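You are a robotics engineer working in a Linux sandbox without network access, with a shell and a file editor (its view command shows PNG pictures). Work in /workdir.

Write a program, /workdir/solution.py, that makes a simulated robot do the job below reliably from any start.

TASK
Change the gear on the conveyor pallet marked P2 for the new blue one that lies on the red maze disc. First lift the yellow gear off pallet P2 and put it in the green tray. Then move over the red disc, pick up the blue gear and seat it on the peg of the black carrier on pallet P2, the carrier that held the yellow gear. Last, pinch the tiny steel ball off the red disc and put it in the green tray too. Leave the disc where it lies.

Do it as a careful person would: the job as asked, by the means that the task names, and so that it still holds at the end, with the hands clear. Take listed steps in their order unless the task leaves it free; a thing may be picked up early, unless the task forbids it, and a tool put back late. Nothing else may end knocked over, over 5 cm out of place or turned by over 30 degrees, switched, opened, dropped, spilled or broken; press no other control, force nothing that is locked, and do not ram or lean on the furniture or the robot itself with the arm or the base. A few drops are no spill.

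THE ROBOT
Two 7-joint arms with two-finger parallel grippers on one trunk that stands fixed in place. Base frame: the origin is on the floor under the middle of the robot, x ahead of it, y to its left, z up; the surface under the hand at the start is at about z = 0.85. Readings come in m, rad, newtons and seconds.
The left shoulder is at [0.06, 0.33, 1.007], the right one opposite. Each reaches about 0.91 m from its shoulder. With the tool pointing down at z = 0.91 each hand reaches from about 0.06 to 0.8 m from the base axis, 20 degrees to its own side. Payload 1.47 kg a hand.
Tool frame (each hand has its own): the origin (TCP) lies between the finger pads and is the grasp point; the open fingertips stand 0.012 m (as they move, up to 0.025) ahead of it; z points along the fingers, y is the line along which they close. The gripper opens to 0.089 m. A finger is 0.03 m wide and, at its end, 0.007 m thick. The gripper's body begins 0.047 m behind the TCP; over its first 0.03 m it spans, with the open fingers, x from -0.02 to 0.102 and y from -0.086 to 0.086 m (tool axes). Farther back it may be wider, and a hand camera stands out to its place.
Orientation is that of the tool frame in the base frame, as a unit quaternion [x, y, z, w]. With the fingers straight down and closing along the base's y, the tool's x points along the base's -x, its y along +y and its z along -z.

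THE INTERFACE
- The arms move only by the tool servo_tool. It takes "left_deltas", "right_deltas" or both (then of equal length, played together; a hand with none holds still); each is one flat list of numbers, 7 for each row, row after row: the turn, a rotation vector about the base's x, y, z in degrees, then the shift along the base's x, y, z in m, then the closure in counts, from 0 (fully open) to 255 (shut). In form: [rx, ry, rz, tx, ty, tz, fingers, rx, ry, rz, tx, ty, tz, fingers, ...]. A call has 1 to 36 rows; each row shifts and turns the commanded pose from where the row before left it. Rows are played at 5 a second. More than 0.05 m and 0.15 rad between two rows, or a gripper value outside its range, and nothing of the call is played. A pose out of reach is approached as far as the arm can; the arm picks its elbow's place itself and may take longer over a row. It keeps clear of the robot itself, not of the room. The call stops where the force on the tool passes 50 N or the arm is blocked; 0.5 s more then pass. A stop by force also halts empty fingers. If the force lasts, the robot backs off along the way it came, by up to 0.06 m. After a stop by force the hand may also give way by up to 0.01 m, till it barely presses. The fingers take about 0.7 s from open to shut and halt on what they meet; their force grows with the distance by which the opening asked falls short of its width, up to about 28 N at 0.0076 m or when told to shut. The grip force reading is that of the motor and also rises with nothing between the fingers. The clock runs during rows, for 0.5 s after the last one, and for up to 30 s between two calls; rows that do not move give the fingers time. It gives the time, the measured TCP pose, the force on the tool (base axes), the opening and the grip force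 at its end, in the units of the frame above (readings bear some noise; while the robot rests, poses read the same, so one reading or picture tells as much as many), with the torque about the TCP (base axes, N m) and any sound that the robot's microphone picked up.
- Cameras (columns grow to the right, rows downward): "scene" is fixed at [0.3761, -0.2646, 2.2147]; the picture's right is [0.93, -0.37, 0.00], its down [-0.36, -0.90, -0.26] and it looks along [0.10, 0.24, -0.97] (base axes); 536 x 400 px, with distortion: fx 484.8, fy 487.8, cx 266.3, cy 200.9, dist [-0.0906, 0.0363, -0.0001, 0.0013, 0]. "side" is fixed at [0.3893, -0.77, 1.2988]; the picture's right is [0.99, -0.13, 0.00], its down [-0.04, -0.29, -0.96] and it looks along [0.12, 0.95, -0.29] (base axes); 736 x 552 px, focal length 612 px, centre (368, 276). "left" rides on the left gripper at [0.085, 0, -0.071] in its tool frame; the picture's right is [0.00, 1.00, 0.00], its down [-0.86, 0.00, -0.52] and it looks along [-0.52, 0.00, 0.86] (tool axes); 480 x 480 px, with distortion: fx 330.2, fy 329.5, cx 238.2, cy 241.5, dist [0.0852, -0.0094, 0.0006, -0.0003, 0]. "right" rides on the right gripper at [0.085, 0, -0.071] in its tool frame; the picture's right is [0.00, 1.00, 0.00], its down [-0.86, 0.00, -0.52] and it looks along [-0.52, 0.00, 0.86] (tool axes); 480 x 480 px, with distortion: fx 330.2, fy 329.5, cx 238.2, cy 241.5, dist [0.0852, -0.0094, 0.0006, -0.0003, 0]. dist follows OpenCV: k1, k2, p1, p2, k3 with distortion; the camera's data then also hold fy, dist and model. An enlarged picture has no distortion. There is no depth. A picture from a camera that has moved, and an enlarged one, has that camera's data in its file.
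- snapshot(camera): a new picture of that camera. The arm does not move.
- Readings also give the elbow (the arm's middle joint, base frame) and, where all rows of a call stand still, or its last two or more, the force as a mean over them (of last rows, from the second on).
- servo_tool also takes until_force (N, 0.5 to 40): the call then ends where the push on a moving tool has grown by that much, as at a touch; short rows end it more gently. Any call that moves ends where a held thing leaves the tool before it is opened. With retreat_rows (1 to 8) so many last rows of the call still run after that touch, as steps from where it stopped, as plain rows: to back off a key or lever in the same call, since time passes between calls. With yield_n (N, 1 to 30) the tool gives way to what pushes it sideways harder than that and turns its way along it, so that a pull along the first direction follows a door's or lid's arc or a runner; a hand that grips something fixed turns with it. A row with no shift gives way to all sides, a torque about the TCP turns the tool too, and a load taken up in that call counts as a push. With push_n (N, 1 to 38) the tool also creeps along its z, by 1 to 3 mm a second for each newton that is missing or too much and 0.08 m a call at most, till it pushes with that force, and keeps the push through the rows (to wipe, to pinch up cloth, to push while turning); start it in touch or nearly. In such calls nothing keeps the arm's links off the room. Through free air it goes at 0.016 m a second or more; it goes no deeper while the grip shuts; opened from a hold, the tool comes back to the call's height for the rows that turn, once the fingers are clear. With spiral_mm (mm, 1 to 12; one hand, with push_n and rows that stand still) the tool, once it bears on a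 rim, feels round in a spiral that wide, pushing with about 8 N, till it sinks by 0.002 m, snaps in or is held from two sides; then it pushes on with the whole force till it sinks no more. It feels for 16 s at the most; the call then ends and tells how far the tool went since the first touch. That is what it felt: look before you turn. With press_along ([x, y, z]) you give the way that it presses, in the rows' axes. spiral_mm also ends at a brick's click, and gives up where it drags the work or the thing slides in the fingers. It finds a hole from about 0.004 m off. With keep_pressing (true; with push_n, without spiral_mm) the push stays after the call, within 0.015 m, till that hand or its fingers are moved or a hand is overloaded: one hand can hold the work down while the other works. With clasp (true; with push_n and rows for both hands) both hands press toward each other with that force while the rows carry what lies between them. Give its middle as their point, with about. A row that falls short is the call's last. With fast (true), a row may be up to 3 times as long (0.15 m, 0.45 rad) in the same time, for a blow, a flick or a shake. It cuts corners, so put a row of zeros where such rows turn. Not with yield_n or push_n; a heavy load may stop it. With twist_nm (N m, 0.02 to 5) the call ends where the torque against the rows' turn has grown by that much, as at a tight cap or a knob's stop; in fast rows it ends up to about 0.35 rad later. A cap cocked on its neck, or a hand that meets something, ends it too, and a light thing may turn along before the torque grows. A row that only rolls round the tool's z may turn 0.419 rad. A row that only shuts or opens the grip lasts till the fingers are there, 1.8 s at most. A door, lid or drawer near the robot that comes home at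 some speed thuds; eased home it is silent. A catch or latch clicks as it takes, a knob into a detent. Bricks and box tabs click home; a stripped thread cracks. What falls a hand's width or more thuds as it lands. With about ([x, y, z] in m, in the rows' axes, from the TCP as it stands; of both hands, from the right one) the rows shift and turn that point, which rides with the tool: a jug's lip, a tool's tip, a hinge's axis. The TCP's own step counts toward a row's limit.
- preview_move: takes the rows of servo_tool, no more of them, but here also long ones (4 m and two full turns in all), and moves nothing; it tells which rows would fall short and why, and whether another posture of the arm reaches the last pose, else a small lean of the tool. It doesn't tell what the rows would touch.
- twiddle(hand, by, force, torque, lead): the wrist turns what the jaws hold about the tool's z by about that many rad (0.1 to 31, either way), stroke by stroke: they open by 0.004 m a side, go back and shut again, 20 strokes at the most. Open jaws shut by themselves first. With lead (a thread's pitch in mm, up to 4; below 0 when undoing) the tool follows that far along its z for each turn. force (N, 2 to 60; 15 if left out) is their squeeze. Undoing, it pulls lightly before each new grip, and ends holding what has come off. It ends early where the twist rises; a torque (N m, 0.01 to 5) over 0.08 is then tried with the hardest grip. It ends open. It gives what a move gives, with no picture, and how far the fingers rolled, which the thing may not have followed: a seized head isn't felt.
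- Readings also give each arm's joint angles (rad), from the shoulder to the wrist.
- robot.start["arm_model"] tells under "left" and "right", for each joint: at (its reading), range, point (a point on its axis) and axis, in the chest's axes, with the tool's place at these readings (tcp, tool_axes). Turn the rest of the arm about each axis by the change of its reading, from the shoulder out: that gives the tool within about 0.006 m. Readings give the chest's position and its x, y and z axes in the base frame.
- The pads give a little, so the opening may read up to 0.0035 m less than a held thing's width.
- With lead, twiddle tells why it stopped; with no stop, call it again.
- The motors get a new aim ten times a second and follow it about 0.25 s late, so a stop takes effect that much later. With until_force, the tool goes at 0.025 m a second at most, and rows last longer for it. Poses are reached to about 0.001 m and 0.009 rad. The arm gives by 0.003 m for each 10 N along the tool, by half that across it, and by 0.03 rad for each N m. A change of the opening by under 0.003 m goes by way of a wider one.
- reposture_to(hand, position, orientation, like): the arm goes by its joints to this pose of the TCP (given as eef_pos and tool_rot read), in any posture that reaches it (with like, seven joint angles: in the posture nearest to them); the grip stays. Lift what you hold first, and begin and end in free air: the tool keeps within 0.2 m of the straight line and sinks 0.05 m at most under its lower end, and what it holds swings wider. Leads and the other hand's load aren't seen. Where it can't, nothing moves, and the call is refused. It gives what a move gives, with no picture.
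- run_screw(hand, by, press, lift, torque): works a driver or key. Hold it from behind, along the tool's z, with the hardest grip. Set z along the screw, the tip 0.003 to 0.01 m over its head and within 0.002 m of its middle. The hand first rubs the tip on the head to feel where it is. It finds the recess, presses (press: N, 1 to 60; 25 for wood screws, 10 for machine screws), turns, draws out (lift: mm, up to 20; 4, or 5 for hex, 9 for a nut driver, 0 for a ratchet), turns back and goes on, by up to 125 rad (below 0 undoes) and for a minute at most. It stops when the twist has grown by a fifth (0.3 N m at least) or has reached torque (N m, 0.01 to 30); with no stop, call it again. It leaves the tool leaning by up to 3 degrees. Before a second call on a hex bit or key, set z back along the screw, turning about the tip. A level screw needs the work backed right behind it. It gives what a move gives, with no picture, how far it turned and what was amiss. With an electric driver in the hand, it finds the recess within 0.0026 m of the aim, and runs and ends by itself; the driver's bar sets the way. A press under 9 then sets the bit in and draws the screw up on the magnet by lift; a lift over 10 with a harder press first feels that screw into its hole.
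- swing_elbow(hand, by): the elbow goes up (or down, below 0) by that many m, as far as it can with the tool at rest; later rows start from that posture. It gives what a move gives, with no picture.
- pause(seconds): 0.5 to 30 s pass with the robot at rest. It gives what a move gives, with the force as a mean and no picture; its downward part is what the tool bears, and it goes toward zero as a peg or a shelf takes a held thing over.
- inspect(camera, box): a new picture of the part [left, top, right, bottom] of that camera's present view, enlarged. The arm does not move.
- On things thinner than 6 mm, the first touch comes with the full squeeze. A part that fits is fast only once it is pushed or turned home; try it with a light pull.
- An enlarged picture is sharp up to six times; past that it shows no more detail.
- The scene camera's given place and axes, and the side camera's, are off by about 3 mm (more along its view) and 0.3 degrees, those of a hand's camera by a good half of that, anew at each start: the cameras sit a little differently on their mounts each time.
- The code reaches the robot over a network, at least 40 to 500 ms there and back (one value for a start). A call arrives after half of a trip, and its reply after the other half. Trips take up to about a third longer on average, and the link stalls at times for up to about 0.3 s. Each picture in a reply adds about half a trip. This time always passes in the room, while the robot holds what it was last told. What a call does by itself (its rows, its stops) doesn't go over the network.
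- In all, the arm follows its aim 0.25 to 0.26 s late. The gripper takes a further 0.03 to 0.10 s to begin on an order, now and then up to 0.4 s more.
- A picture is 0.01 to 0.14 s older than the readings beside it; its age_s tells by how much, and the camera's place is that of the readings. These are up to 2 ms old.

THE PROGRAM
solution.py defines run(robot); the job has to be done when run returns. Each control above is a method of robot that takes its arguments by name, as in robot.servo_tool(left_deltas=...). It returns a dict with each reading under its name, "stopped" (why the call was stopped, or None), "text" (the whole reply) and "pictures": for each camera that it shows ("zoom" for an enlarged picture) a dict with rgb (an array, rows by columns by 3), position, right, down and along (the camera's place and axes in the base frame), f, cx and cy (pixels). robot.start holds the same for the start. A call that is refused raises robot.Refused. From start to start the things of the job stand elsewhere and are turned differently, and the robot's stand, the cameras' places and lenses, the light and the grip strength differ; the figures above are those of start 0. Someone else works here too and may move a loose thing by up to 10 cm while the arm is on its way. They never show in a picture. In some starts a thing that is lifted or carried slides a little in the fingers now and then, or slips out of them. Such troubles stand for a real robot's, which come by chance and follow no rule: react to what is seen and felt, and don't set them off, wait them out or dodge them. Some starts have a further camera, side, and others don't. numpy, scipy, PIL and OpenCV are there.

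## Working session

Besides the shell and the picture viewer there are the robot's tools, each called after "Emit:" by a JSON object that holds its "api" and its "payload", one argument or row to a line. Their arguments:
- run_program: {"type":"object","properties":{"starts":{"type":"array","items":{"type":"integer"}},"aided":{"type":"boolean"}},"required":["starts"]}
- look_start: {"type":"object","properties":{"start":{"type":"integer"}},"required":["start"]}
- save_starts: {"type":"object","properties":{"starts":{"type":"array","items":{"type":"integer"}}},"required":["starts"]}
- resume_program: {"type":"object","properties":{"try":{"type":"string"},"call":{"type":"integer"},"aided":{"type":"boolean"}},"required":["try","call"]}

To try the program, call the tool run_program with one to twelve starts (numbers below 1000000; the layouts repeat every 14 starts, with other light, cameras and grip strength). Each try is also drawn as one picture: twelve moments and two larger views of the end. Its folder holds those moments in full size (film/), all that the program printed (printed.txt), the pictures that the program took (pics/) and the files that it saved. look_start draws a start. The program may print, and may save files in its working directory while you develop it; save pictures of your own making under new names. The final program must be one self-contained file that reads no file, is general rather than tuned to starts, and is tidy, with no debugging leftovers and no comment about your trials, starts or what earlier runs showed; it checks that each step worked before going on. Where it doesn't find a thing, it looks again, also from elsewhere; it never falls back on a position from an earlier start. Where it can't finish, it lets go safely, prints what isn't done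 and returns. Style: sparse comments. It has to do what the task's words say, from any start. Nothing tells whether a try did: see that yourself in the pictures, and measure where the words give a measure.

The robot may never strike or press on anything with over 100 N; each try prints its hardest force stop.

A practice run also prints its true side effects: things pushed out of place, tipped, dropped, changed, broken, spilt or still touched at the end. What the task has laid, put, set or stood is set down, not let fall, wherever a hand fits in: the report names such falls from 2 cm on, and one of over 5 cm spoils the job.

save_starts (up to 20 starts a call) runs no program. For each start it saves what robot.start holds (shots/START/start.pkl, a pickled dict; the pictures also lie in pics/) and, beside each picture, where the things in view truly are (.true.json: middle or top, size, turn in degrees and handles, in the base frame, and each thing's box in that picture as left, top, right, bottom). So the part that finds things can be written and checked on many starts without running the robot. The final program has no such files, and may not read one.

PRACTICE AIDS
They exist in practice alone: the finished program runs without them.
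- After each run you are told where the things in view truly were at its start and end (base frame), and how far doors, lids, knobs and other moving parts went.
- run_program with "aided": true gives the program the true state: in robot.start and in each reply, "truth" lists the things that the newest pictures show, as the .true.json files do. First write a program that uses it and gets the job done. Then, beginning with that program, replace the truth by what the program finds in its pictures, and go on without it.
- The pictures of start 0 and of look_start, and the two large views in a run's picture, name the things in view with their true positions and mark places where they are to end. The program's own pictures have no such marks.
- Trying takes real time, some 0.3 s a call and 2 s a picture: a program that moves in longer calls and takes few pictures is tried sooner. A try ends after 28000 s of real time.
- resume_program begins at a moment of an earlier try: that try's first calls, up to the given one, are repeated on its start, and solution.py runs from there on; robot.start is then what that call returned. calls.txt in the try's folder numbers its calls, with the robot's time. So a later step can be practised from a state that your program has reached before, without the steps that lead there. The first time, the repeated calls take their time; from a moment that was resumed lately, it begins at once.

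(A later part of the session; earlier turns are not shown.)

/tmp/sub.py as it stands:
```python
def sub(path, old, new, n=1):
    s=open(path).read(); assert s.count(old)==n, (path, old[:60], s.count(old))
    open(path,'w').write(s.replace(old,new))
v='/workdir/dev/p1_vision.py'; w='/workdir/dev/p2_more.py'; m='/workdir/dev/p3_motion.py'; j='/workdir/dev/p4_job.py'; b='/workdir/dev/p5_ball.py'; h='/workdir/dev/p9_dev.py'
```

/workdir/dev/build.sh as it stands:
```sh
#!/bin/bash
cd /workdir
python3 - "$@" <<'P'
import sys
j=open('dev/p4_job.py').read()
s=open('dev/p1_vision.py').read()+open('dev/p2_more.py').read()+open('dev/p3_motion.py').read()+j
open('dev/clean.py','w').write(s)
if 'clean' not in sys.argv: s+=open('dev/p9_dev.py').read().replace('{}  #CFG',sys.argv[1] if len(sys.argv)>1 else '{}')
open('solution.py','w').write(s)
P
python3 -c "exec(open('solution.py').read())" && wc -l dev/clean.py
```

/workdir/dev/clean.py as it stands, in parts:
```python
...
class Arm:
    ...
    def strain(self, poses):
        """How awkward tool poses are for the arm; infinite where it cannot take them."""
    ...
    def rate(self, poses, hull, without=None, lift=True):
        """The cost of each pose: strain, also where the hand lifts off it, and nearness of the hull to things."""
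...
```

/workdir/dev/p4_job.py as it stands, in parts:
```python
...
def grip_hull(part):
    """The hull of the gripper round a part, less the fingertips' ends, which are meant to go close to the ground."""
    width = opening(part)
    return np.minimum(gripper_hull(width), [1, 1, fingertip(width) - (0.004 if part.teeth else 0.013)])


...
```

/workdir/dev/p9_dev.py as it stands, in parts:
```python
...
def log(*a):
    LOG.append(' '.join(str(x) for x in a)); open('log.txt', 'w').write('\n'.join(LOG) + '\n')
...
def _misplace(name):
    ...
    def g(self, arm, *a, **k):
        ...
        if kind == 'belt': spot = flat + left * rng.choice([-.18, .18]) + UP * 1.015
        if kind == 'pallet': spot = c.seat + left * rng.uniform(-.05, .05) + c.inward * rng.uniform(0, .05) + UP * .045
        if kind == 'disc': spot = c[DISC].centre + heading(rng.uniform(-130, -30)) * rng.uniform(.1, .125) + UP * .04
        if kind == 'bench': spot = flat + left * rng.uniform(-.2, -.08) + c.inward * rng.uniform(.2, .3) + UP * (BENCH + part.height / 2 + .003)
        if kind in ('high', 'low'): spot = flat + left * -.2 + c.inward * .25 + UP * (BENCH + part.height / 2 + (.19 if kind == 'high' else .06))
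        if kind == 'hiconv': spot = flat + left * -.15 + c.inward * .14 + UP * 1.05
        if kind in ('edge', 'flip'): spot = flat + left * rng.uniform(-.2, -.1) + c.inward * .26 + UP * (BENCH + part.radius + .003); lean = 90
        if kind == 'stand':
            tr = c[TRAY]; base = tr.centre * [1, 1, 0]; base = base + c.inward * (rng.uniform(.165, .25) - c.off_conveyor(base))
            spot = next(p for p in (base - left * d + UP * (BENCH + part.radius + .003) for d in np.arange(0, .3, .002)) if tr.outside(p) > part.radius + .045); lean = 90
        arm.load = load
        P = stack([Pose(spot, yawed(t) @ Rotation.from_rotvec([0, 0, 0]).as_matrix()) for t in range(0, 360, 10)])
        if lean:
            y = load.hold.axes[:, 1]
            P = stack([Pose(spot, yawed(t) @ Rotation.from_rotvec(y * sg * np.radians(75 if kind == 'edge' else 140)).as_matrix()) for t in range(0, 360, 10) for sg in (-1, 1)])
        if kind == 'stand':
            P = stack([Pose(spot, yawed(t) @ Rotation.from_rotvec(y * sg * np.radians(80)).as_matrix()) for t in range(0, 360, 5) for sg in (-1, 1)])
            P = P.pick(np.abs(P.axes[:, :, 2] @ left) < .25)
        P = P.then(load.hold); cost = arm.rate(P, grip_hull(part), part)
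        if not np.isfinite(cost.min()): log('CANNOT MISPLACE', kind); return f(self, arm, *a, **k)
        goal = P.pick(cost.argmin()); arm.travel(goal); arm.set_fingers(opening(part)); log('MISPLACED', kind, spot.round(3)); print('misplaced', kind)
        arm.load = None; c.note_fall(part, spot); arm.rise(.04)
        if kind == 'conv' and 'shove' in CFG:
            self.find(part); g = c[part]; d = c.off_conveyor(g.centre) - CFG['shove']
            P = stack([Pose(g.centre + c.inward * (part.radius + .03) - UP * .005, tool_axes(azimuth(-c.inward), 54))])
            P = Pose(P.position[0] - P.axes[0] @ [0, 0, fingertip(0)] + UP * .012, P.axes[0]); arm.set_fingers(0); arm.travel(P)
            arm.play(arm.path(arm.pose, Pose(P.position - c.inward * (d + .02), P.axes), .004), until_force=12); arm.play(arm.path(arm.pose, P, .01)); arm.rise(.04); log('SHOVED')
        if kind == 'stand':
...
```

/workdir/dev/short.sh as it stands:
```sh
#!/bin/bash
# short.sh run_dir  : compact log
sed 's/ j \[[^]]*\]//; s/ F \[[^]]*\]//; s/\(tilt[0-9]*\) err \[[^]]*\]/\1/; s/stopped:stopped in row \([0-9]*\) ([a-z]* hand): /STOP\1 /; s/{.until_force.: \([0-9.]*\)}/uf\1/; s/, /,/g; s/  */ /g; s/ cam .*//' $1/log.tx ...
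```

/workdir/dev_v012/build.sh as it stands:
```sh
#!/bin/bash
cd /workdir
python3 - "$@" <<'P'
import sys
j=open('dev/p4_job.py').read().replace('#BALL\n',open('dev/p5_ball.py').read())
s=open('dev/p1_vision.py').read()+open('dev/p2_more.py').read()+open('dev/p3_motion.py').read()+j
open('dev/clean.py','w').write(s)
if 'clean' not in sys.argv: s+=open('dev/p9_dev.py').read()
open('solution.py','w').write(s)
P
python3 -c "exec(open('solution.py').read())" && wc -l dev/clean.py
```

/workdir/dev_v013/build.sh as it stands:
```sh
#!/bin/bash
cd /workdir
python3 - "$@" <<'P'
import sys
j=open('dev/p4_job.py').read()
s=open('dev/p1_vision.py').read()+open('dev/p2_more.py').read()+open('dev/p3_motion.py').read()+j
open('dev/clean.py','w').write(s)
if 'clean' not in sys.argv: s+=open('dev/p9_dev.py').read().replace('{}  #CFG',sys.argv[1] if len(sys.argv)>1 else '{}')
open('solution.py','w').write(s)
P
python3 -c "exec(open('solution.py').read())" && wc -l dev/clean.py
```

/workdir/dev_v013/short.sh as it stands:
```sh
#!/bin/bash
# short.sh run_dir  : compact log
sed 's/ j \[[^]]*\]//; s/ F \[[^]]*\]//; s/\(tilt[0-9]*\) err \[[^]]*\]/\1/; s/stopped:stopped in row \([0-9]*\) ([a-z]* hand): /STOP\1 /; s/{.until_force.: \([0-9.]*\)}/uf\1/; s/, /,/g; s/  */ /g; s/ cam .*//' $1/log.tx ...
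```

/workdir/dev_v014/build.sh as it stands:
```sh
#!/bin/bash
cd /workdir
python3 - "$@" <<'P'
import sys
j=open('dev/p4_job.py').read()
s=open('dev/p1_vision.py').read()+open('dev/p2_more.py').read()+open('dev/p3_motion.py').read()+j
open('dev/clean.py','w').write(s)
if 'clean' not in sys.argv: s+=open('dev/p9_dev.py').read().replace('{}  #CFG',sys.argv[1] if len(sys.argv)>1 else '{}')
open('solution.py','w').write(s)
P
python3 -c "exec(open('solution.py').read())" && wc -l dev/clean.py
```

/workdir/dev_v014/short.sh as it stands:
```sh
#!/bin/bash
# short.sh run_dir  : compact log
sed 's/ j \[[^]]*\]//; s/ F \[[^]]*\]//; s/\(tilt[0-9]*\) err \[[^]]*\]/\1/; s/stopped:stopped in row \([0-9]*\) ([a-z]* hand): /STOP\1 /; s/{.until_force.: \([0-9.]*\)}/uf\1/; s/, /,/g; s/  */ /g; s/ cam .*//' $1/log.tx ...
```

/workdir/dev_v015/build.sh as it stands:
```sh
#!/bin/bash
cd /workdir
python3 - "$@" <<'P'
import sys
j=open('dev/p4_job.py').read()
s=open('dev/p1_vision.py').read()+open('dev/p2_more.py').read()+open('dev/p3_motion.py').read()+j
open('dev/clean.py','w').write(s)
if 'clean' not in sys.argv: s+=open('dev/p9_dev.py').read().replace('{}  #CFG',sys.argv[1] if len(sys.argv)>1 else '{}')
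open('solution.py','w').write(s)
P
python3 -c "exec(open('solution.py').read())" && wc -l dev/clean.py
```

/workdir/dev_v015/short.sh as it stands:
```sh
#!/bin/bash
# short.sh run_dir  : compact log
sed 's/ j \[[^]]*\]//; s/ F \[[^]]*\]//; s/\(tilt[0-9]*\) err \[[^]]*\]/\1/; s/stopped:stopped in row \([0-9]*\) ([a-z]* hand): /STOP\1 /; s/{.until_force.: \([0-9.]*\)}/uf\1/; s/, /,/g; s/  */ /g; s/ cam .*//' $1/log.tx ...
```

Emit:
{"api": "run_program", "payload": {
  "starts": [11,2,5],
  "aided": true
}}

```text
start 11: the program ran to its end; ended at 165 s after 89 calls; force stops 0; side effects: none; picture: runs/034_start11/film.png
truly, at the start (base frame, m): 9-tooth gear middle [0.733, -0.144, 1.026], turned -73.0 degrees; good tray top [0.47, 0.267, 0.854], turned -6.0 degrees; 12-tooth gear middle [0.46, -0.06, 0.892], turned -90.0 degrees; carrier top [0.732, -0.143, 1.008], turned -90.0 degrees; steel ball middle [0.38, -0.003, 0.878], turned -132.0 degrees; mode switch middle [0.428, -0.612, 0.924], turned to 0.0 degrees (shut 0.0, open 90.0); start button middle [0.352, -0.607, 0.918], slid to -0.0 (shut 0.0, open 0.004); stop button middle [0.352, -0.663, 0.918], slid to -0.0 (shut 0.0, open 0.004); loading stop switch middle [0.428, -0.678, 0.924], turned to 0.0 degrees (shut 0.0, open 90.0); jog button middle [0.352, -0.719, 0.918], slid to -0.0 (shut 0.0, open 0.004); inspection stop switch middle [0.428, -0.744, 0.924], turned to 0.0 degrees (shut 0.0, open 90.0); check button middle [0.352, -0.775, 0.918], slid to -0.0 (shut 0.0, open 0.004); ring light switch middle [0.428, -0.81, 0.924], turned to 0.0 degrees (shut 0.0, open 90.0); passed-parts tray middle [0.47, 0.267, 0.885], turned -6.0 degrees; reset button middle [0.352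, -0.831, 0.918], slid to -0.0 (shut 0.0, open 0.004); speed dial middle [0.512, -0.832, 0.924], turned to 90.0 degrees (shut 0.0, open 180.0)
truly, at the end (base frame, m): 9-tooth gear middle [0.479, 0.265, 0.872], turned -41.0 degrees; good tray top [0.47, 0.267, 0.854], turned -5.0 degrees; 12-tooth gear middle [0.732, -0.142, 1.026], turned -70.0 degrees; carrier top [0.732, -0.143, 1.008], turned -90.0 degrees; steel ball middle [0.414, 0.272, 0.858], turned -82.0 degrees; start button middle [0.352, -0.607, 0.918], slid to -0.0 (shut 0.0, open 0.004); stop button middle [0.352, -0.663, 0.918], slid to -0.0 (shut 0.0, open 0.004); jog button middle [0.352, -0.719, 0.918], slid to -0.0 (shut 0.0, open 0.004); mode switch middle [0.428, -0.612, 0.924], turned to 0.0 degrees (shut 0.0, open 90.0); loading stop switch middle [0.428, -0.678, 0.924], turned to 0.0 degrees (shut 0.0, open 90.0); check button middle [0.352, -0.775, 0.918], slid to -0.0 (shut 0.0, open 0.004); inspection stop switch middle [0.428, -0.744, 0.924], turned to 0.0 degrees (shut 0.0, open 90.0); reset button middle [0.352, -0.831, 0.918], slid to -0.0 (shut 0.0, open 0.004); ring light switch middle [0.428, -0.81, 0.924], turned to 0.0 degrees (shut 0.0, open 90.0); 10-tooth gear middle [0.36, 0.8, 0.868], turned 90.0 degrees
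truly, parts that move: mode switch turns from 0 (shut) to 90 (open) degrees: 0 at the start, 0 to 0 on the way, 0 at the end; start button slides from 0 (shut) to 4 (open) mm: -0 at the start, -0 to -0 on the way, -0 at the end; stop button slides from 0 (shut) to 4 (open) mm: -0 at the start, -0 to -0 on the way, -0 at the end; loading stop switch turns from 0 (shut) to 90 (open) degrees: 0 at the start, 0 to 0 on the way, 0 at the end; jog button slides from 0 (shut) to 4 (open) mm: -0 at the start, -0 to -0 on the way, -0 at the end; inspection stop switch turns from 0 (shut) to 90 (open) degrees: 0 at the start, 0 to 0 on the way, 0 at the end; check button slides from 0 (shut) to 4 (open) mm: -0 at the start, -0 to -0 on the way, -0 at the end; ring light switch turns from 0 (shut) to 90 (open) degrees: 0 at the start, 0 to 0 on the way, 0 at the end
end 164.9 pictures 30

start 2: the program ran to its end; ended at 167 s after 89 calls; force stops 0; side effects: none; picture: runs/034_start2/film.png
truly, at the start (base frame, m): 9-tooth gear middle [0.733, -0.144, 1.026], turned -73.0 degrees; good tray top [0.486, 0.235, 0.854], turned -30.0 degrees; 12-tooth gear middle [0.46, -0.06, 0.892], turned -90.0 degrees; carrier top [0.732, -0.143, 1.008], turned -90.0 degrees; steel ball middle [0.447, -0.115, 0.878], turned -112.0 degrees; maze disc middle [0.44, -0.06, 0.862], turned -90.0 degrees; passed-parts tray middle [0.486, 0.235, 0.885], turned -30.0 degrees; gear carrier middle [0.732, -0.143, 1.015], turned -90.0 degrees; conveyor pallet middle [0.732, -0.143, 0.995], turned -90.0 degrees
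truly, at the end (base frame, m): 9-tooth gear middle [0.499, 0.238, 0.872], turned -70.0 degrees; good tray top [0.486, 0.235, 0.854], turned -30.0 degrees; 12-tooth gear middle [0.734, -0.142, 1.026], turned -70.0 degrees; carrier top [0.733, -0.143, 1.008], turned -90.0 degrees; steel ball middle [0.438, 0.264, 0.858], turned -93.0 degrees; start button middle [0.352, -0.607, 0.918], slid to -0.0 (shut 0.0, open 0.004); stop button middle [0.352, -0.663, 0.918], slid to -0.0 (shut 0.0, open 0.004); jog button middle [0.352, -0.719, 0.918], slid to -0.0 (shut 0.0, open 0.004); mode switch middle [0.428, -0.612, 0.924], turned to 0.0 degrees (shut 0.0, open 90.0); loading stop switch middle [0.428, -0.678, 0.924], turned to 0.0 degrees (shut 0.0, open 90.0); check button middle [0.352, -0.775, 0.918], slid to -0.0 (shut 0.0, open 0.004); inspection stop switch middle [0.428, -0.744, 0.924], turned to 0.0 degrees (shut 0.0, open 90.0); reset button middle [0.352, -0.831, 0.918], slid to -0.0 (shut 0.0, open 0.004); ring light switch middle [0.428, -0.81, 0.924], turned to 0.0 degrees (shut 0.0, open 90.0); 10-tooth gear middle [0.36, 0.8, 0.868], turned 90.0 degrees
truly, parts that move: start button slides from 0 (shut) to 4 (open) mm: -0 at the start, -0 to -0 on the way, -0 at the end; stop button slides from 0 (shut) to 4 (open) mm: -0 at the start, -0 to -0 on the way, -0 at the end; jog button slides from 0 (shut) to 4 (open) mm: -0 at the start, -0 to -0 on the way, -0 at the end; mode switch turns from 0 (shut) to 90 (open) degrees: 0 at the start, 0 to 0 on the way, 0 at the end; loading stop switch turns from 0 (shut) to 90 (open) degrees: 0 at the start, 0 to 0 on the way, 0 at the end; check button slides from 0 (shut) to 4 (open) mm: -0 at the start, -0 to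 -0 on the way, -0 at the end; inspection stop switch turns from 0 (shut) to 90 (open) degrees: 0 at the start, 0 to 0 on the way, 0 at the end; reset button slides from 0 (shut) to 4 (open) mm: -0 at the start, -0 to -0 on the way, -0 at the end
end 166.7 pictures 30

start 5: the program ran to its end; ended at 164 s after 88 calls; force stops 0; side effects: none; picture: runs/034_start5/film.png
truly, at the start (base frame, m): 9-tooth gear middle [0.683, -0.194, 1.026], turned -73.0 degrees; good tray top [0.346, 0.171, 0.854], turned -84.0 degrees; 12-tooth gear middle [0.41, -0.11, 0.892], turned -90.0 degrees; carrier top [0.682, -0.193, 1.008], turned -90.0 degrees; mode switch middle [0.378, -0.662, 0.924], turned to 0.0 degrees (shut 0.0, open 90.0); start button middle [0.302, -0.657, 0.918], slid to -0.0 (shut 0.0, open 0.004); stop button middle [0.302, -0.713, 0.918], slid to -0.0 (shut 0.0, open 0.004); loading stop switch middle [0.378, -0.728, 0.924], turned to 0.0 degrees (shut 0.0, open 90.0); jog button middle [0.302, -0.769, 0.918], slid to -0.0 (shut 0.0, open 0.004); inspection stop switch middle [0.378, -0.794, 0.924], turned to 0.0 degrees (shut 0.0, open 90.0); check button middle [0.302, -0.825, 0.918], slid to -0.0 (shut 0.0, open 0.004); ring light switch middle [0.378, -0.86, 0.924], turned to 0.0 degrees (shut 0.0, open 90.0); passed-parts tray middle [0.346, 0.171, 0.885], turned -84.0 degrees; reset button middle [0.302, -0.881, 0.918], slid to -0.0 (shut 0.0, open 0.004); speed dial middle [0.462, -0.882, 0.924], turned to 90.0 degrees (shut 0.0, open 180.0); conveyor pallet middle [0.683, 0.167, 0.995], turned -90.0 degrees
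truly, at the end (base frame, m): 9-tooth gear middle [0.354, 0.183, 0.872], turned -100.0 degrees; good tray top [0.346, 0.171, 0.854], turned -84.0 degrees; 12-tooth gear middle [0.683, -0.194, 1.026], turned -100.0 degrees; carrier top [0.683, -0.193, 1.008], turned -90.0 degrees; steel ball middle [0.35, 0.115, 0.858], turned -50.0 degrees; start button middle [0.302, -0.657, 0.918], slid to -0.0 (shut 0.0, open 0.004); stop button middle [0.302, -0.713, 0.918], slid to -0.0 (shut 0.0, open 0.004); mode switch middle [0.378, -0.662, 0.924], turned to 0.0 degrees (shut 0.0, open 90.0); jog button middle [0.302, -0.769, 0.918], slid to -0.0 (shut 0.0, open 0.004); loading stop switch middle [0.378, -0.728, 0.924], turned to 0.0 degrees (shut 0.0, open 90.0); check button middle [0.302, -0.825, 0.918], slid to -0.0 (shut 0.0, open 0.004); inspection stop switch middle [0.378, -0.794, 0.924], turned to 0.0 degrees (shut 0.0, open 90.0); reset button middle [0.302, -0.881, 0.918], slid to -0.0 (shut 0.0, open 0.004); ring light switch middle [0.378, -0.86, 0.924], turned to 0.0 degrees (shut 0.0, open 90.0)
truly, parts that move: mode switch turns from 0 (shut) to 90 (open) degrees: 0 at the start, 0 to 0 on the way, 0 at the end; start button slides from 0 (shut) to 4 (open) mm: -0 at the start, -0 to -0 on the way, -0 at the end; stop button slides from 0 (shut) to 4 (open) mm: -0 at the start, -0 to -0 on the way, -0 at the end; loading stop switch turns from 0 (shut) to 90 (open) degrees: 0 at the start, 0 to 0 on the way, 0 at the end; jog button slides from 0 (shut) to 4 (open) mm: -0 at the start, -0 to -0 on the way, -0 at the end; inspection stop switch turns from 0 (shut) to 90 (open) degrees: 0 at the start, 0 to 0 on the way, 0 at the end; check button slides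 from 0 (shut) to 4 (open) mm: -0 at the start, -0 to -0 on the way, -0 at the end; ring light switch turns from 0 (shut) to 90 (open) degrees: 0 at the start, 0 to 0 on the way, 0 at the end
end 164.2 pictures 30
```

```bash
cd /workdir && grep -h "MISPLACE\|STOOD" runs/034_*/log.txt; grep -h "PLAN" runs/034_start11/log.txt
```

```text
CANNOT MISPLACE stand
CANNOT MISPLACE stand
CANNOT MISPLACE stand
CANNOT MISPLACE stand
CANNOT MISPLACE stand
CANNOT MISPLACE stand
PLAN yellow gear ('right', 22, None) 2.5s
PLAN blue gear ('right', 30, None) 0.1s
PLAN steel ball ('left', 0, None) 0.2s
```

```bash
cd /workdir && python3 - <<'P'
exec(open('/tmp/sub.py').read())
sub(h,"part.radius + .045); lean = 90","part.radius + .05); lean = 90")
sub(h,"np.radians(80)).as_matrix()) for t in range(0, 360, 5)","np.radians(72)).as_matrix()) for t in range(0, 360, 5)")
sub(h,"@ left) < .25)","@ left) < .4)")
sub(h,"rng.uniform(.165, .25)","rng.uniform(.2, .26)")
sub(h,"cost = arm.rate(P, grip_hull(part), part)\n","cost = arm.rate(P, grip_hull(part), part, lift=kind != 'stand'); log('misplace', len(cost), np.isfinite(arm.strain(P)).sum(), cost.min())\n")
P
dev/build.sh "{'place':{'y':['stand','stand'],'b':['stand','stand']}}"
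```

```text
1369 dev/clean.py
```

Emit:
{"api": "run_program", "payload": {
  "starts": [11],
  "aided": true
}}

```text
start 11: the program ran to its end; ended at 352 s after 157 calls; force stops 0; side effects: none; picture: runs/035_start11/film.png
truly, at the start (base frame, m): 9-tooth gear middle [0.733, -0.144, 1.026], turned -73.0 degrees; good tray top [0.47, 0.267, 0.854], turned -6.0 degrees; 12-tooth gear middle [0.46, -0.06, 0.892], turned -90.0 degrees; carrier top [0.732, -0.143, 1.008], turned -90.0 degrees; steel ball middle [0.38, -0.003, 0.878], turned -132.0 degrees; mode switch middle [0.428, -0.612, 0.924], turned to 0.0 degrees (shut 0.0, open 90.0); start button middle [0.352, -0.607, 0.918], slid to -0.0 (shut 0.0, open 0.004); stop button middle [0.352, -0.663, 0.918], slid to -0.0 (shut 0.0, open 0.004); loading stop switch middle [0.428, -0.678, 0.924], turned to 0.0 degrees (shut 0.0, open 90.0); jog button middle [0.352, -0.719, 0.918], slid to -0.0 (shut 0.0, open 0.004); inspection stop switch middle [0.428, -0.744, 0.924], turned to 0.0 degrees (shut 0.0, open 90.0); check button middle [0.352, -0.775, 0.918], slid to -0.0 (shut 0.0, open 0.004); ring light switch middle [0.428, -0.81, 0.924], turned to 0.0 degrees (shut 0.0, open 90.0); passed-parts tray middle [0.47, 0.267, 0.885], turned -6.0 degrees; reset button middle [0.352, -0.831, 0.918], slid to -0.0 (shut 0.0, open 0.004); speed dial middle [0.512, -0.832, 0.924], turned to 90.0 degrees (shut 0.0, open 180.0)
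truly, at the end (base frame, m): 9-tooth gear middle [0.479, 0.265, 0.872], turned -40.0 degrees; good tray top [0.47, 0.267, 0.854], turned -6.0 degrees; 12-tooth gear middle [0.732, -0.143, 1.026], turned -100.0 degrees; carrier top [0.732, -0.143, 1.008], turned -90.0 degrees; steel ball middle [0.415, 0.271, 0.858], turned -82.0 degrees; start button middle [0.352, -0.607, 0.918], slid to -0.0 (shut 0.0, open 0.004); stop button middle [0.352, -0.663, 0.918], slid to -0.0 (shut 0.0, open 0.004); jog button middle [0.352, -0.719, 0.918], slid to -0.0 (shut 0.0, open 0.004); mode switch middle [0.428, -0.612, 0.924], turned to 0.0 degrees (shut 0.0, open 90.0); loading stop switch middle [0.428, -0.678, 0.924], turned to 0.0 degrees (shut 0.0, open 90.0); check button middle [0.352, -0.775, 0.918], slid to -0.0 (shut 0.0, open 0.004); inspection stop switch middle [0.428, -0.744, 0.924], turned to 0.0 degrees (shut 0.0, open 90.0); reset button middle [0.352, -0.831, 0.918], slid to -0.0 (shut 0.0, open 0.004); ring light switch middle [0.428, -0.81, 0.924], turned to 0.0 degrees (shut 0.0, open 90.0); 10-tooth gear middle [0.36, 0.8, 0.868], turned 90.0 degrees
truly, parts that move: mode switch turns from 0 (shut) to 90 (open) degrees: 0 at the start, 0 to 0 on the way, 0 at the end; start button slides from 0 (shut) to 4 (open) mm: -0 at the start, -0 to -0 on the way, -0 at the end; stop button slides from 0 (shut) to 4 (open) mm: -0 at the start, -0 to -0 on the way, -0 at the end; loading stop switch turns from 0 (shut) to 90 (open) degrees: 0 at the start, 0 to 0 on the way, 0 at the end; jog button slides from 0 (shut) to 4 (open) mm: -0 at the start, -0 to -0 on the way, -0 at the end; inspection stop switch turns from 0 (shut) to 90 (open) degrees: 0 at the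 start, 0 to 0 on the way, 0 at the end; check button slides from 0 (shut) to 4 (open) mm: -0 at the start, -0 to -0 on the way, -0 at the end; ring light switch turns from 0 (shut) to 90 (open) degrees: 0 at the start, 0 to 0 on the way, 0 at the end
misplaced stand
Setback: misplaced
end 352.2 pictures 43
```

```bash
cd /workdir && dev/short.sh runs/035_start11 | sed -n '/MISPLACED/,/12-tooth/p' | head -120
```

```text
MISPLACED stand [0.505 0.103 0.887]
 #47 t99.4 r 9r [0.4939,0.1019,0.9309] az-170 tilt42 w 0.0829 uf20
 #48 t105.1 r 25r [0.474,0.0715,0.9718] az44 tilt28 w 0.0829 
 #49 t106.1 r 1r [0.474,0.0716,0.9718] az44 tilt28 w 0.0889 
 see blue gear True [0.493,0.103,0.887] err [1.2,0.7,2.5] yaw 99 lean 89.6 sup 0.88 4.9s
STOOD 89.61981075402912 0.05244368823213392
 #51 t117.7 r 29r [0.1995,-0.5797,1.207] az-60 tilt1 w 0.0889 
 #52 t119.0 l 1r [0.1997,0.5776,1.2063] az60 tilt0 w 0.0569 
 #53 t124.5 l 24r [0.4915,0.1023,0.974] az-80 tilt6 w 0.0569 
 #54 t128.9 l 19r [0.4949,0.1019,0.8995] az-80 tilt6 w 0.0569 uf4
 #55 t130.2 l 1r [0.495,0.102,0.9] az-80 tilt6 w 0.0369 
 truth 12-tooth gear [0.495,0.102,0.894] tilt 90
```

```bash
cd /workdir && dev/short.sh runs/035_start11 | sed -n '/MISPLACED/,$p' | sed -n 12,110p
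```

```text
 truth 12-tooth gear [0.495,0.102,0.894] tilt 90
 #56 t131.4 l 3r [0.4947,0.1019,0.9106] az-80 tilt6 w 0.0369 uf20
 truth 12-tooth gear [0.493,0.155,0.885] tilt 90
 #57 t134.9 l 14r [0.4933,0.1539,0.9055] az-80 tilt6 w 0.0369 uf12
 #58 t136.1 l 19r [0.4933,0.1538,0.904] az-80 tilt6 w 0.0369 uf3.5 STOP3 the force on the tool changed 
 #59 t137.2 l 1r [0.4932,0.1538,0.904] az-80 tilt6 w 0.0566 
 #60 t140.6 l 14r [0.493,0.1537,0.958] az-80 tilt6 w 0.0566 uf20
LIFTED CLEAR
TROUBLE misplaced
 #61 t141.6 l 1r [0.493,0.1539,0.9584] az-80 tilt6 w 0.0725 
 #62 t144.5 l 10r [0.405,-0.0259,1.0906] az-46 tilt28 w 0.0725 
 #63 t145.5 l 1r [0.4051,-0.0258,1.0905] az-46 tilt28 w 0.0884 
 see red disc True [0.44,-0.061,0.862] err [0.0,-1.1,0.0] yaw 80 lean 0.0 sup 0.94 0.0s
 #65 t147.7 l 6r [0.4531,0.1252,0.988] az-28 tilt28 w 0.0884 
 see blue gear True [0.495,0.151,0.887] err [1.5,-1.6,2.8] yaw -79 lean 89.8 sup 0.88 7.5s
PLAN blue gear None 0.2s
 #67 t156.8 l 1r [0.4532,0.1247,0.9882] az-28 tilt28 w 0.0561 
 #68 t159.7 l 11r [0.4967,0.1516,0.9746] az-79 tilt1 w 0.0561 
 #69 t164.1 l 19r [0.4946,0.1516,0.899] az-79 tilt1 w 0.0561 uf4
 #70 t165.9 l 1r [0.4946,0.1518,0.899] az-80 tilt0 w 0.0367 
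 truth 12-tooth gear [0.494,0.152,0.894] tilt 90
 #71 t167.1 l 3r [0.4944,0.1515,0.9092] az-80 tilt0 w 0.0367 uf20
 truth 12-tooth gear [0.526,0.1,0.894] tilt 90
 #72 t171.0 l 16r [0.5257,0.0992,0.9092] az-80 tilt1 w 0.0367 uf12
 truth 12-tooth gear [0.526,0.101,0.884] tilt 90
 #73 t172.9 l 19r [0.5256,0.1001,0.8989] az-80 tilt1 w 0.0367 uf3.5 STOP7 the force on the tool changed 
 truth 12-tooth gear [0.523,0.113,0.884] tilt 90
 #74 t174.0 l 1r [0.525,0.099,0.899] az-80 tilt1 w 0.0565 
 #75 t177.4 l 14r [0.5256,0.0992,0.9539] az-80 tilt1 w 0.0565 uf20
LIFTED CLEAR
 #76 t181.1 l 15r [0.4531,0.1681,0.9889] az-22 tilt28 w 0.0565 
 #77 t182.3 l 1r [0.4531,0.1681,0.989] az-22 tilt28 w 0.0883 
 see blue gear True [0.524,0.113,0.888] err [1.3,-0.6,3.8] yaw 97 lean 88.2 sup 0.72 8.5s
PLAN blue gear ('left',60,array([ 0.4817226 ,-0.36084573, 0.8685 ])) 0.4s
 #79 t197.1 l 25r [0.519,0.0956,0.9593] az-169 tilt34 w 0.0883 
 see blue gear True [0.521,0.111,0.885] err [-2.0,-3.1,0.8] yaw -68 lean 89.5 sup 0.70 8.7s
 #81 t207.5 l 3r [0.5126,0.0975,0.9489] az-170 tilt33 w 0.0883 uf6
 #82 t208.8 l 3r [0.5122,0.0979,0.9378] az-170 tilt33 w 0.0883 uf6
 see blue gear True [0.522,0.111,0.884] err [-1.2,-2.9,0.4] yaw 102 lean 89.3 sup 0.84 2.0s
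 #84 t212.0 l 1r [0.5122,0.0978,0.9381] az-170 tilt33 w 0.0835 
 #85 t212.9 l 1r [0.5141,0.0961,0.937] az-169 tilt32 w 0.0835 
 #86 t216.3 l 14r [0.5116,0.1094,0.8852] az-170 tilt32 w 0.0835 uf6
 #87 t218.1 l 1r [0.5115,0.1092,0.8851] az-170 tilt32 w 0.0673 
 truth 12-tooth gear [0.525,0.112,0.913] tilt 90
 #88 t220.1 l 7r [0.5129,0.1095,0.9144] az-170 tilt32 w 0.0673 uf20
 load [0.525,0.11,0.913] err [-0.1,-1.9,-0.3] hold [-9.8,-2.0,6.9] tilt 60.7
 truth 12-tooth gear [0.478,-0.362,0.916] tilt 16
 #90 t226.2 l 25r [0.4799,-0.3644,0.9284] az-57 tilt45 w 0.0673 
 load [0.479,-0.363,0.917] err [1.3,-1.1,0.9] hold [-9.1,-0.2,7.1] tilt 60.8
 truth 12-tooth gear [0.482,-0.36,0.903] tilt 16
 #92 t228.1 l 4r [0.4831,-0.3621,0.9156] az-57 tilt45 w 0.0673 uf6
 truth 12-tooth gear [0.481,-0.359,0.892] tilt 16
 #93 t229.5 l 4r [0.4823,-0.3614,0.9045] az-57 tilt45 w 0.0673 uf6
 truth 12-tooth gear [0.481,-0.361,0.877] tilt 16
 #94 t232.1 l 13r [0.4828,-0.3625,0.8892] az-57 tilt45 w 0.0673 uf3.5 STOP10 the force on the tool changed
 truth 12-tooth gear [0.484,-0.367,0.868] tilt 0
 #95 t233.1 l 1r [0.4827,-0.3625,0.8891] az-57 tilt45 w 0.0833 
 #96 t235.4 l 8r [0.481,-0.3625,0.9271] az-57 tilt45 w 0.0833 uf20
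 #97 t237.1 l 5r [0.4514,-0.3114,0.9717] az-59 tilt36 w 0.0833 
 #98 t238.1 l 1r [0.4516,-0.3112,0.9715] az-59 tilt36 w 0.0888 
 see blue gear True [0.485,-0.369,0.868] err [1.2,-1.5,0.3] yaw -40 lean 0.0 sup 0.81 0.2s
PLAN blue gear ('right',22,None) 0.0s
 #100 t246.6 l 36r [0.3776,0.5528,1.166] az35 tilt8 w 0.0888 
 #101 t249.2 l 10r [0.2,0.5799,1.2076] az60 tilt0 w 0.0888 
 #102 t252.7 r 14r [0.4852,-0.37,0.9373] az5 tilt22 w 0.0889 
 see blue gear True [0.485,-0.366,0.869] err [1.5,0.5,1.5] yaw -40 lean 0.0 sup 0.87 0.2s
 #104 t254.2 r 2r [0.4846,-0.3655,0.9308] az5 tilt22 w 0.0889 uf6
 #105 t255.6 r 4r [0.4863,-0.3657,0.9198] az5 tilt22 w 0.0889 uf6
 see blue gear True [0.486,-0.367,0.87] err [1.5,0.3,1.6] yaw -40 lean 0.0 sup 0.89 0.2s
 #107 t257.1 r 1r [0.4862,-0.3658,0.9199] az5 tilt22 w 0.083 
 #108 t259.8 r 10r [0.4853,-0.3674,0.8796] az5 tilt22 w 0.083 uf6
 #109 t261.3 r 1r [0.4855,-0.3675,0.8801] az5 tilt22 w 0.0669 
 truth 12-tooth gear [0.484,-0.367,0.9] tilt 0
 #110 t263.3 r 7r [0.4846,-0.3666,0.9113] az5 tilt22 w 0.0669 uf20
 load [0.485,-0.367,0.901] err [1.1,0.2,0.7] hold [-3.5,0.2,10.0] tilt 22.4
misplace 40 7 inf
CANNOT MISPLACE stand
 truth 12-tooth gear [0.697,-0.169,1.075] tilt 0
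 #112 t268.1 r 18r [0.6984,-0.1689,1.0864] az35 tilt22 w 0.0669 
 load [0.699,-0.169,1.076] err [1.6,1.0,1.4] hold [-3.7,0.2,9.3] tilt 22.3
 see carrier True [0.734,-0.142,1.007] err [1.7,1.1,1.2] yaw -90 lean 0.0 sup 0.68 0.6s
 truth 12-tooth gear [0.732,-0.143,1.076] tilt 0
 #114 t270.5 r 3r [0.7334,-0.1419,1.0875] az35 tilt22 w 0.0669 
 load [0.734,-0.142,1.077] err [1.6,1.1,1.2] hold [-3.8,0.1,9.6] tilt 22.2
 truth 12-tooth gear [0.731,-0.143,1.065] tilt 1
 #116 t272.4 r 4r [0.7321,-0.1424,1.0766] az35 tilt22 w 0.0669 uf6
 truth 12-tooth gear [0.733,-0.143,1.052] tilt 0
 #117 t273.9 r 4r [0.7336,-0.1422,1.0634] az35 tilt22 w 0.0669 uf6
 truth 12-tooth gear [0.732,-0.143,1.027] tilt 0
 #118 t276.9 r 12r [0.7325,-0.1418,1.038] az35 tilt22 w 0.0669 uf6 STOP12 the force on the tool change
 #119 t278.1 r 1r [0.7333,-0.1422,1.0379] az35 tilt22 w 0.0825 
 #120 t280.4 r 8r [0.7329,-0.1425,1.0751] az35 tilt22 w 0.0825 uf20
 #121 t282.2 r 6r [0.6886,-0.1536,1.1291] az16 tilt28 w 0.0825 
 #122 t283.3 r 1r [0.6887,-0.1537,1.1291] az16 tilt28 w 0.0888 
 see blue gear True [0.733,-0.142,1.027] err [1.2,0.8,0.8] yaw 20 lean 0.0 sup 0.90 0.1s
 #124 t286.3 r 10r [0.4003,-0.0871,1.0901] az35 tilt28 w 0.0888 
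 see red disc True [0.44,-0.059,0.862] err [-0.1,0.9,0.0] yaw 80 lean 0.0 sup 0.94 0.0s
 #126 t287.9 r 3r [0.403,-0.0841,1.0113] az36 tilt27 w 0.0888 
 #129 t294.7 r 11r [0.4459,-0.063,1.0184] az-35 tilt8 w 0.0888 
```

```bash
cd /workdir && dev/build.sh "{'place':{'y':['conv','corner'],'b':['conv','edge']},'shove':0.103}"
```

```text
1369 dev/clean.py
```

Emit:
{"api": "run_program", "payload": {
  "starts": [2,7],
  "aided": true
}}

```text
start 2: the program ran to its end; ended at 436 s after 200 calls; force stops 0; side effects: gear blue was dropped, not set down; gear yellow was dropped, not set down; 9-tooth gear was let fall 6 cm into its place; picture: runs/036_start2/film.png
truly, at the start (base frame, m): 9-tooth gear middle [0.733, -0.144, 1.026], turned -73.0 degrees; good tray top [0.486, 0.235, 0.854], turned -30.0 degrees; 12-tooth gear middle [0.46, -0.06, 0.892], turned -90.0 degrees; carrier top [0.732, -0.143, 1.008], turned -90.0 degrees; steel ball middle [0.447, -0.115, 0.878], turned -112.0 degrees; maze disc middle [0.44, -0.06, 0.862], turned -90.0 degrees; passed-parts tray middle [0.486, 0.235, 0.885], turned -30.0 degrees; gear carrier middle [0.732, -0.143, 1.015], turned -90.0 degrees; conveyor pallet middle [0.732, -0.143, 0.995], turned -90.0 degrees
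truly, at the end (base frame, m): 9-tooth gear middle [0.499, 0.24, 0.872], turned -110.0 degrees; good tray top [0.486, 0.235, 0.854], turned -30.0 degrees; 12-tooth gear middle [0.626, -0.183, 0.868], turned -91.0 degrees; carrier top [0.732, -0.143, 1.008], turned -90.0 degrees; steel ball middle [0.447, -0.115, 0.878], turned -112.0 degrees; start button middle [0.352, -0.607, 0.918], slid to -0.0 (shut 0.0, open 0.004); stop button middle [0.352, -0.663, 0.918], slid to -0.0 (shut 0.0, open 0.004); jog button middle [0.352, -0.719, 0.918], slid to -0.0 (shut 0.0, open 0.004); mode switch middle [0.428, -0.612, 0.924], turned to 0.0 degrees (shut 0.0, open 90.0); loading stop switch middle [0.428, -0.678, 0.924], turned to 0.0 degrees (shut 0.0, open 90.0); check button middle [0.352, -0.775, 0.918], slid to -0.0 (shut 0.0, open 0.004); inspection stop switch middle [0.428, -0.744, 0.924], turned to 0.0 degrees (shut 0.0, open 90.0); reset button middle [0.352, -0.831, 0.918], slid to -0.0 (shut 0.0, open 0.004); ring light switch middle [0.428, -0.81, 0.924], turned to 0.0 degrees (shut 0.0, open 90.0); emergency stop middle [0.375, -0.915, 0.946], slid to 0.0 (shut 0.0, open 0.009); 10-tooth gear middle [0.36, 0.8, 0.868], turned 90.0 degrees
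truly, parts that move: start button slides from 0 (shut) to 4 (open) mm: -0 at the start, -0 to -0 on the way, -0 at the end; stop button slides from 0 (shut) to 4 (open) mm: -0 at the start, -0 to -0 on the way, -0 at the end; jog button slides from 0 (shut) to 4 (open) mm: -0 at the start, -0 to -0 on the way, -0 at the end; mode switch turns from 0 (shut) to 90 (open) degrees: 0 at the start, 0 to 0 on the way, 0 at the end; loading stop switch turns from 0 (shut) to 90 (open) degrees: 0 at the start, 0 to 0 on the way, 0 at the end; check button slides from 0 (shut) to 4 (open) mm: -0 at the start, -0 to -0 on the way, -0 at the end; inspection stop switch turns from 0 (shut) to 90 (open) degrees: 0 at the start, 0 to 0 on the way, 0 at the end; reset button slides from 0 (shut) to 4 (open) mm: -0 at the start, -0 to -0 on the way, -0 at the end
misplaced conv
Setback: misplaced
misplaced corner
Setback: misplaced
misplaced conv
Setback: misplaced
Setback: the right hand fell short
Setback: the right hand fell short
Setback: the right hand fell short
Setback: the right hand fell short
Setback: the right hand fell short
Setback: the right hand fell short
Setback: the right hand fell short
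Setback: the right hand fell short
Setback: the right hand fell short
Setback: the right hand fell short
Setback: the right hand fell short
Setback: the right hand fell short
Setback: the right hand fell short
Setback: the right hand fell short
Setback: the right hand fell short
Setback: the right hand fell short
Setback: the right hand fell short
Setback: the right hand fell short
Setback: the right hand fell short
Setback: the right hand fell short
Setback: the right hand fell short
Setback: the right hand fell short
Setback: the right hand fell short
Not done: seat the blue gear on the peg; put the steel ball in the tray; check the result with the hands clear
end 436.2 pictures 52

start 7: the program ran to its end; ended at 367 s after 170 calls; force stops 0; side effects: none; picture: runs/036_start7/film.png
truly, at the start (base frame, m): 9-tooth gear middle [0.783, -0.144, 1.026], turned -73.0 degrees; good tray top [0.424, 0.345, 0.854], turned 83.0 degrees; 12-tooth gear middle [0.51, -0.06, 0.892], turned -90.0 degrees; carrier top [0.782, -0.143, 1.008], turned -90.0 degrees; steel ball middle [0.435, -0.102, 0.878], turned 167.0 degrees; passed-parts tray middle [0.424, 0.345, 0.885], turned 83.0 degrees; maze disc middle [0.49, -0.06, 0.862], turned -90.0 degrees
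truly, at the end (base frame, m): 9-tooth gear middle [0.436, 0.352, 0.872], turned -30.0 degrees; good tray top [0.425, 0.344, 0.854], turned 83.0 degrees; 12-tooth gear middle [0.782, -0.14, 1.026], turned -80.0 degrees; carrier top [0.783, -0.142, 1.008], turned -90.0 degrees; steel ball middle [0.417, 0.288, 0.858], turned -63.0 degrees; start button middle [0.402, -0.607, 0.918], slid to -0.0 (shut 0.0, open 0.004); stop button middle [0.402, -0.663, 0.918], slid to -0.0 (shut 0.0, open 0.004); mode switch middle [0.478, -0.612, 0.924], turned to 0.0 degrees (shut 0.0, open 90.0); loading stop switch middle [0.478, -0.678, 0.924], turned to 0.0 degrees (shut 0.0, open 90.0); inspection stop switch middle [0.478, -0.744, 0.924], turned to 0.0 degrees (shut 0.0, open 90.0)
truly, parts that move: start button slides from 0 (shut) to 4 (open) mm: -0 at the start, -0 to -0 on the way, -0 at the end; stop button slides from 0 (shut) to 4 (open) mm: -0 at the start, -0 to -0 on the way, -0 at the end; jog button slides from 0 (shut) to 4 (open) mm: -0 at the start, -0 to -0 on the way, -0 at the end; mode switch turns from 0 (shut) to 90 (open) degrees: 0 at the start, 0 to 0 on the way, 0 at the end; check button slides from 0 (shut) to 4 (open) mm: -0 at the start, -0 to -0 on the way, -0 at the end; loading stop switch turns from 0 (shut) to 90 (open) degrees: 0 at the start, 0 to 0 on the way, 0 at the end; inspection stop switch turns from 0 (shut) to 90 (open) degrees: 0 at the start, 0 to 0 on the way, 0 at the end; right bend wheel turns from 0 (shut) to 360 (open) degrees: 0 at the start, 0 to 0 on the way, 0 at the end
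misplaced conv
Setback: misplaced
misplaced edge
Setback: misplaced
end 366.1 pictures 48
```

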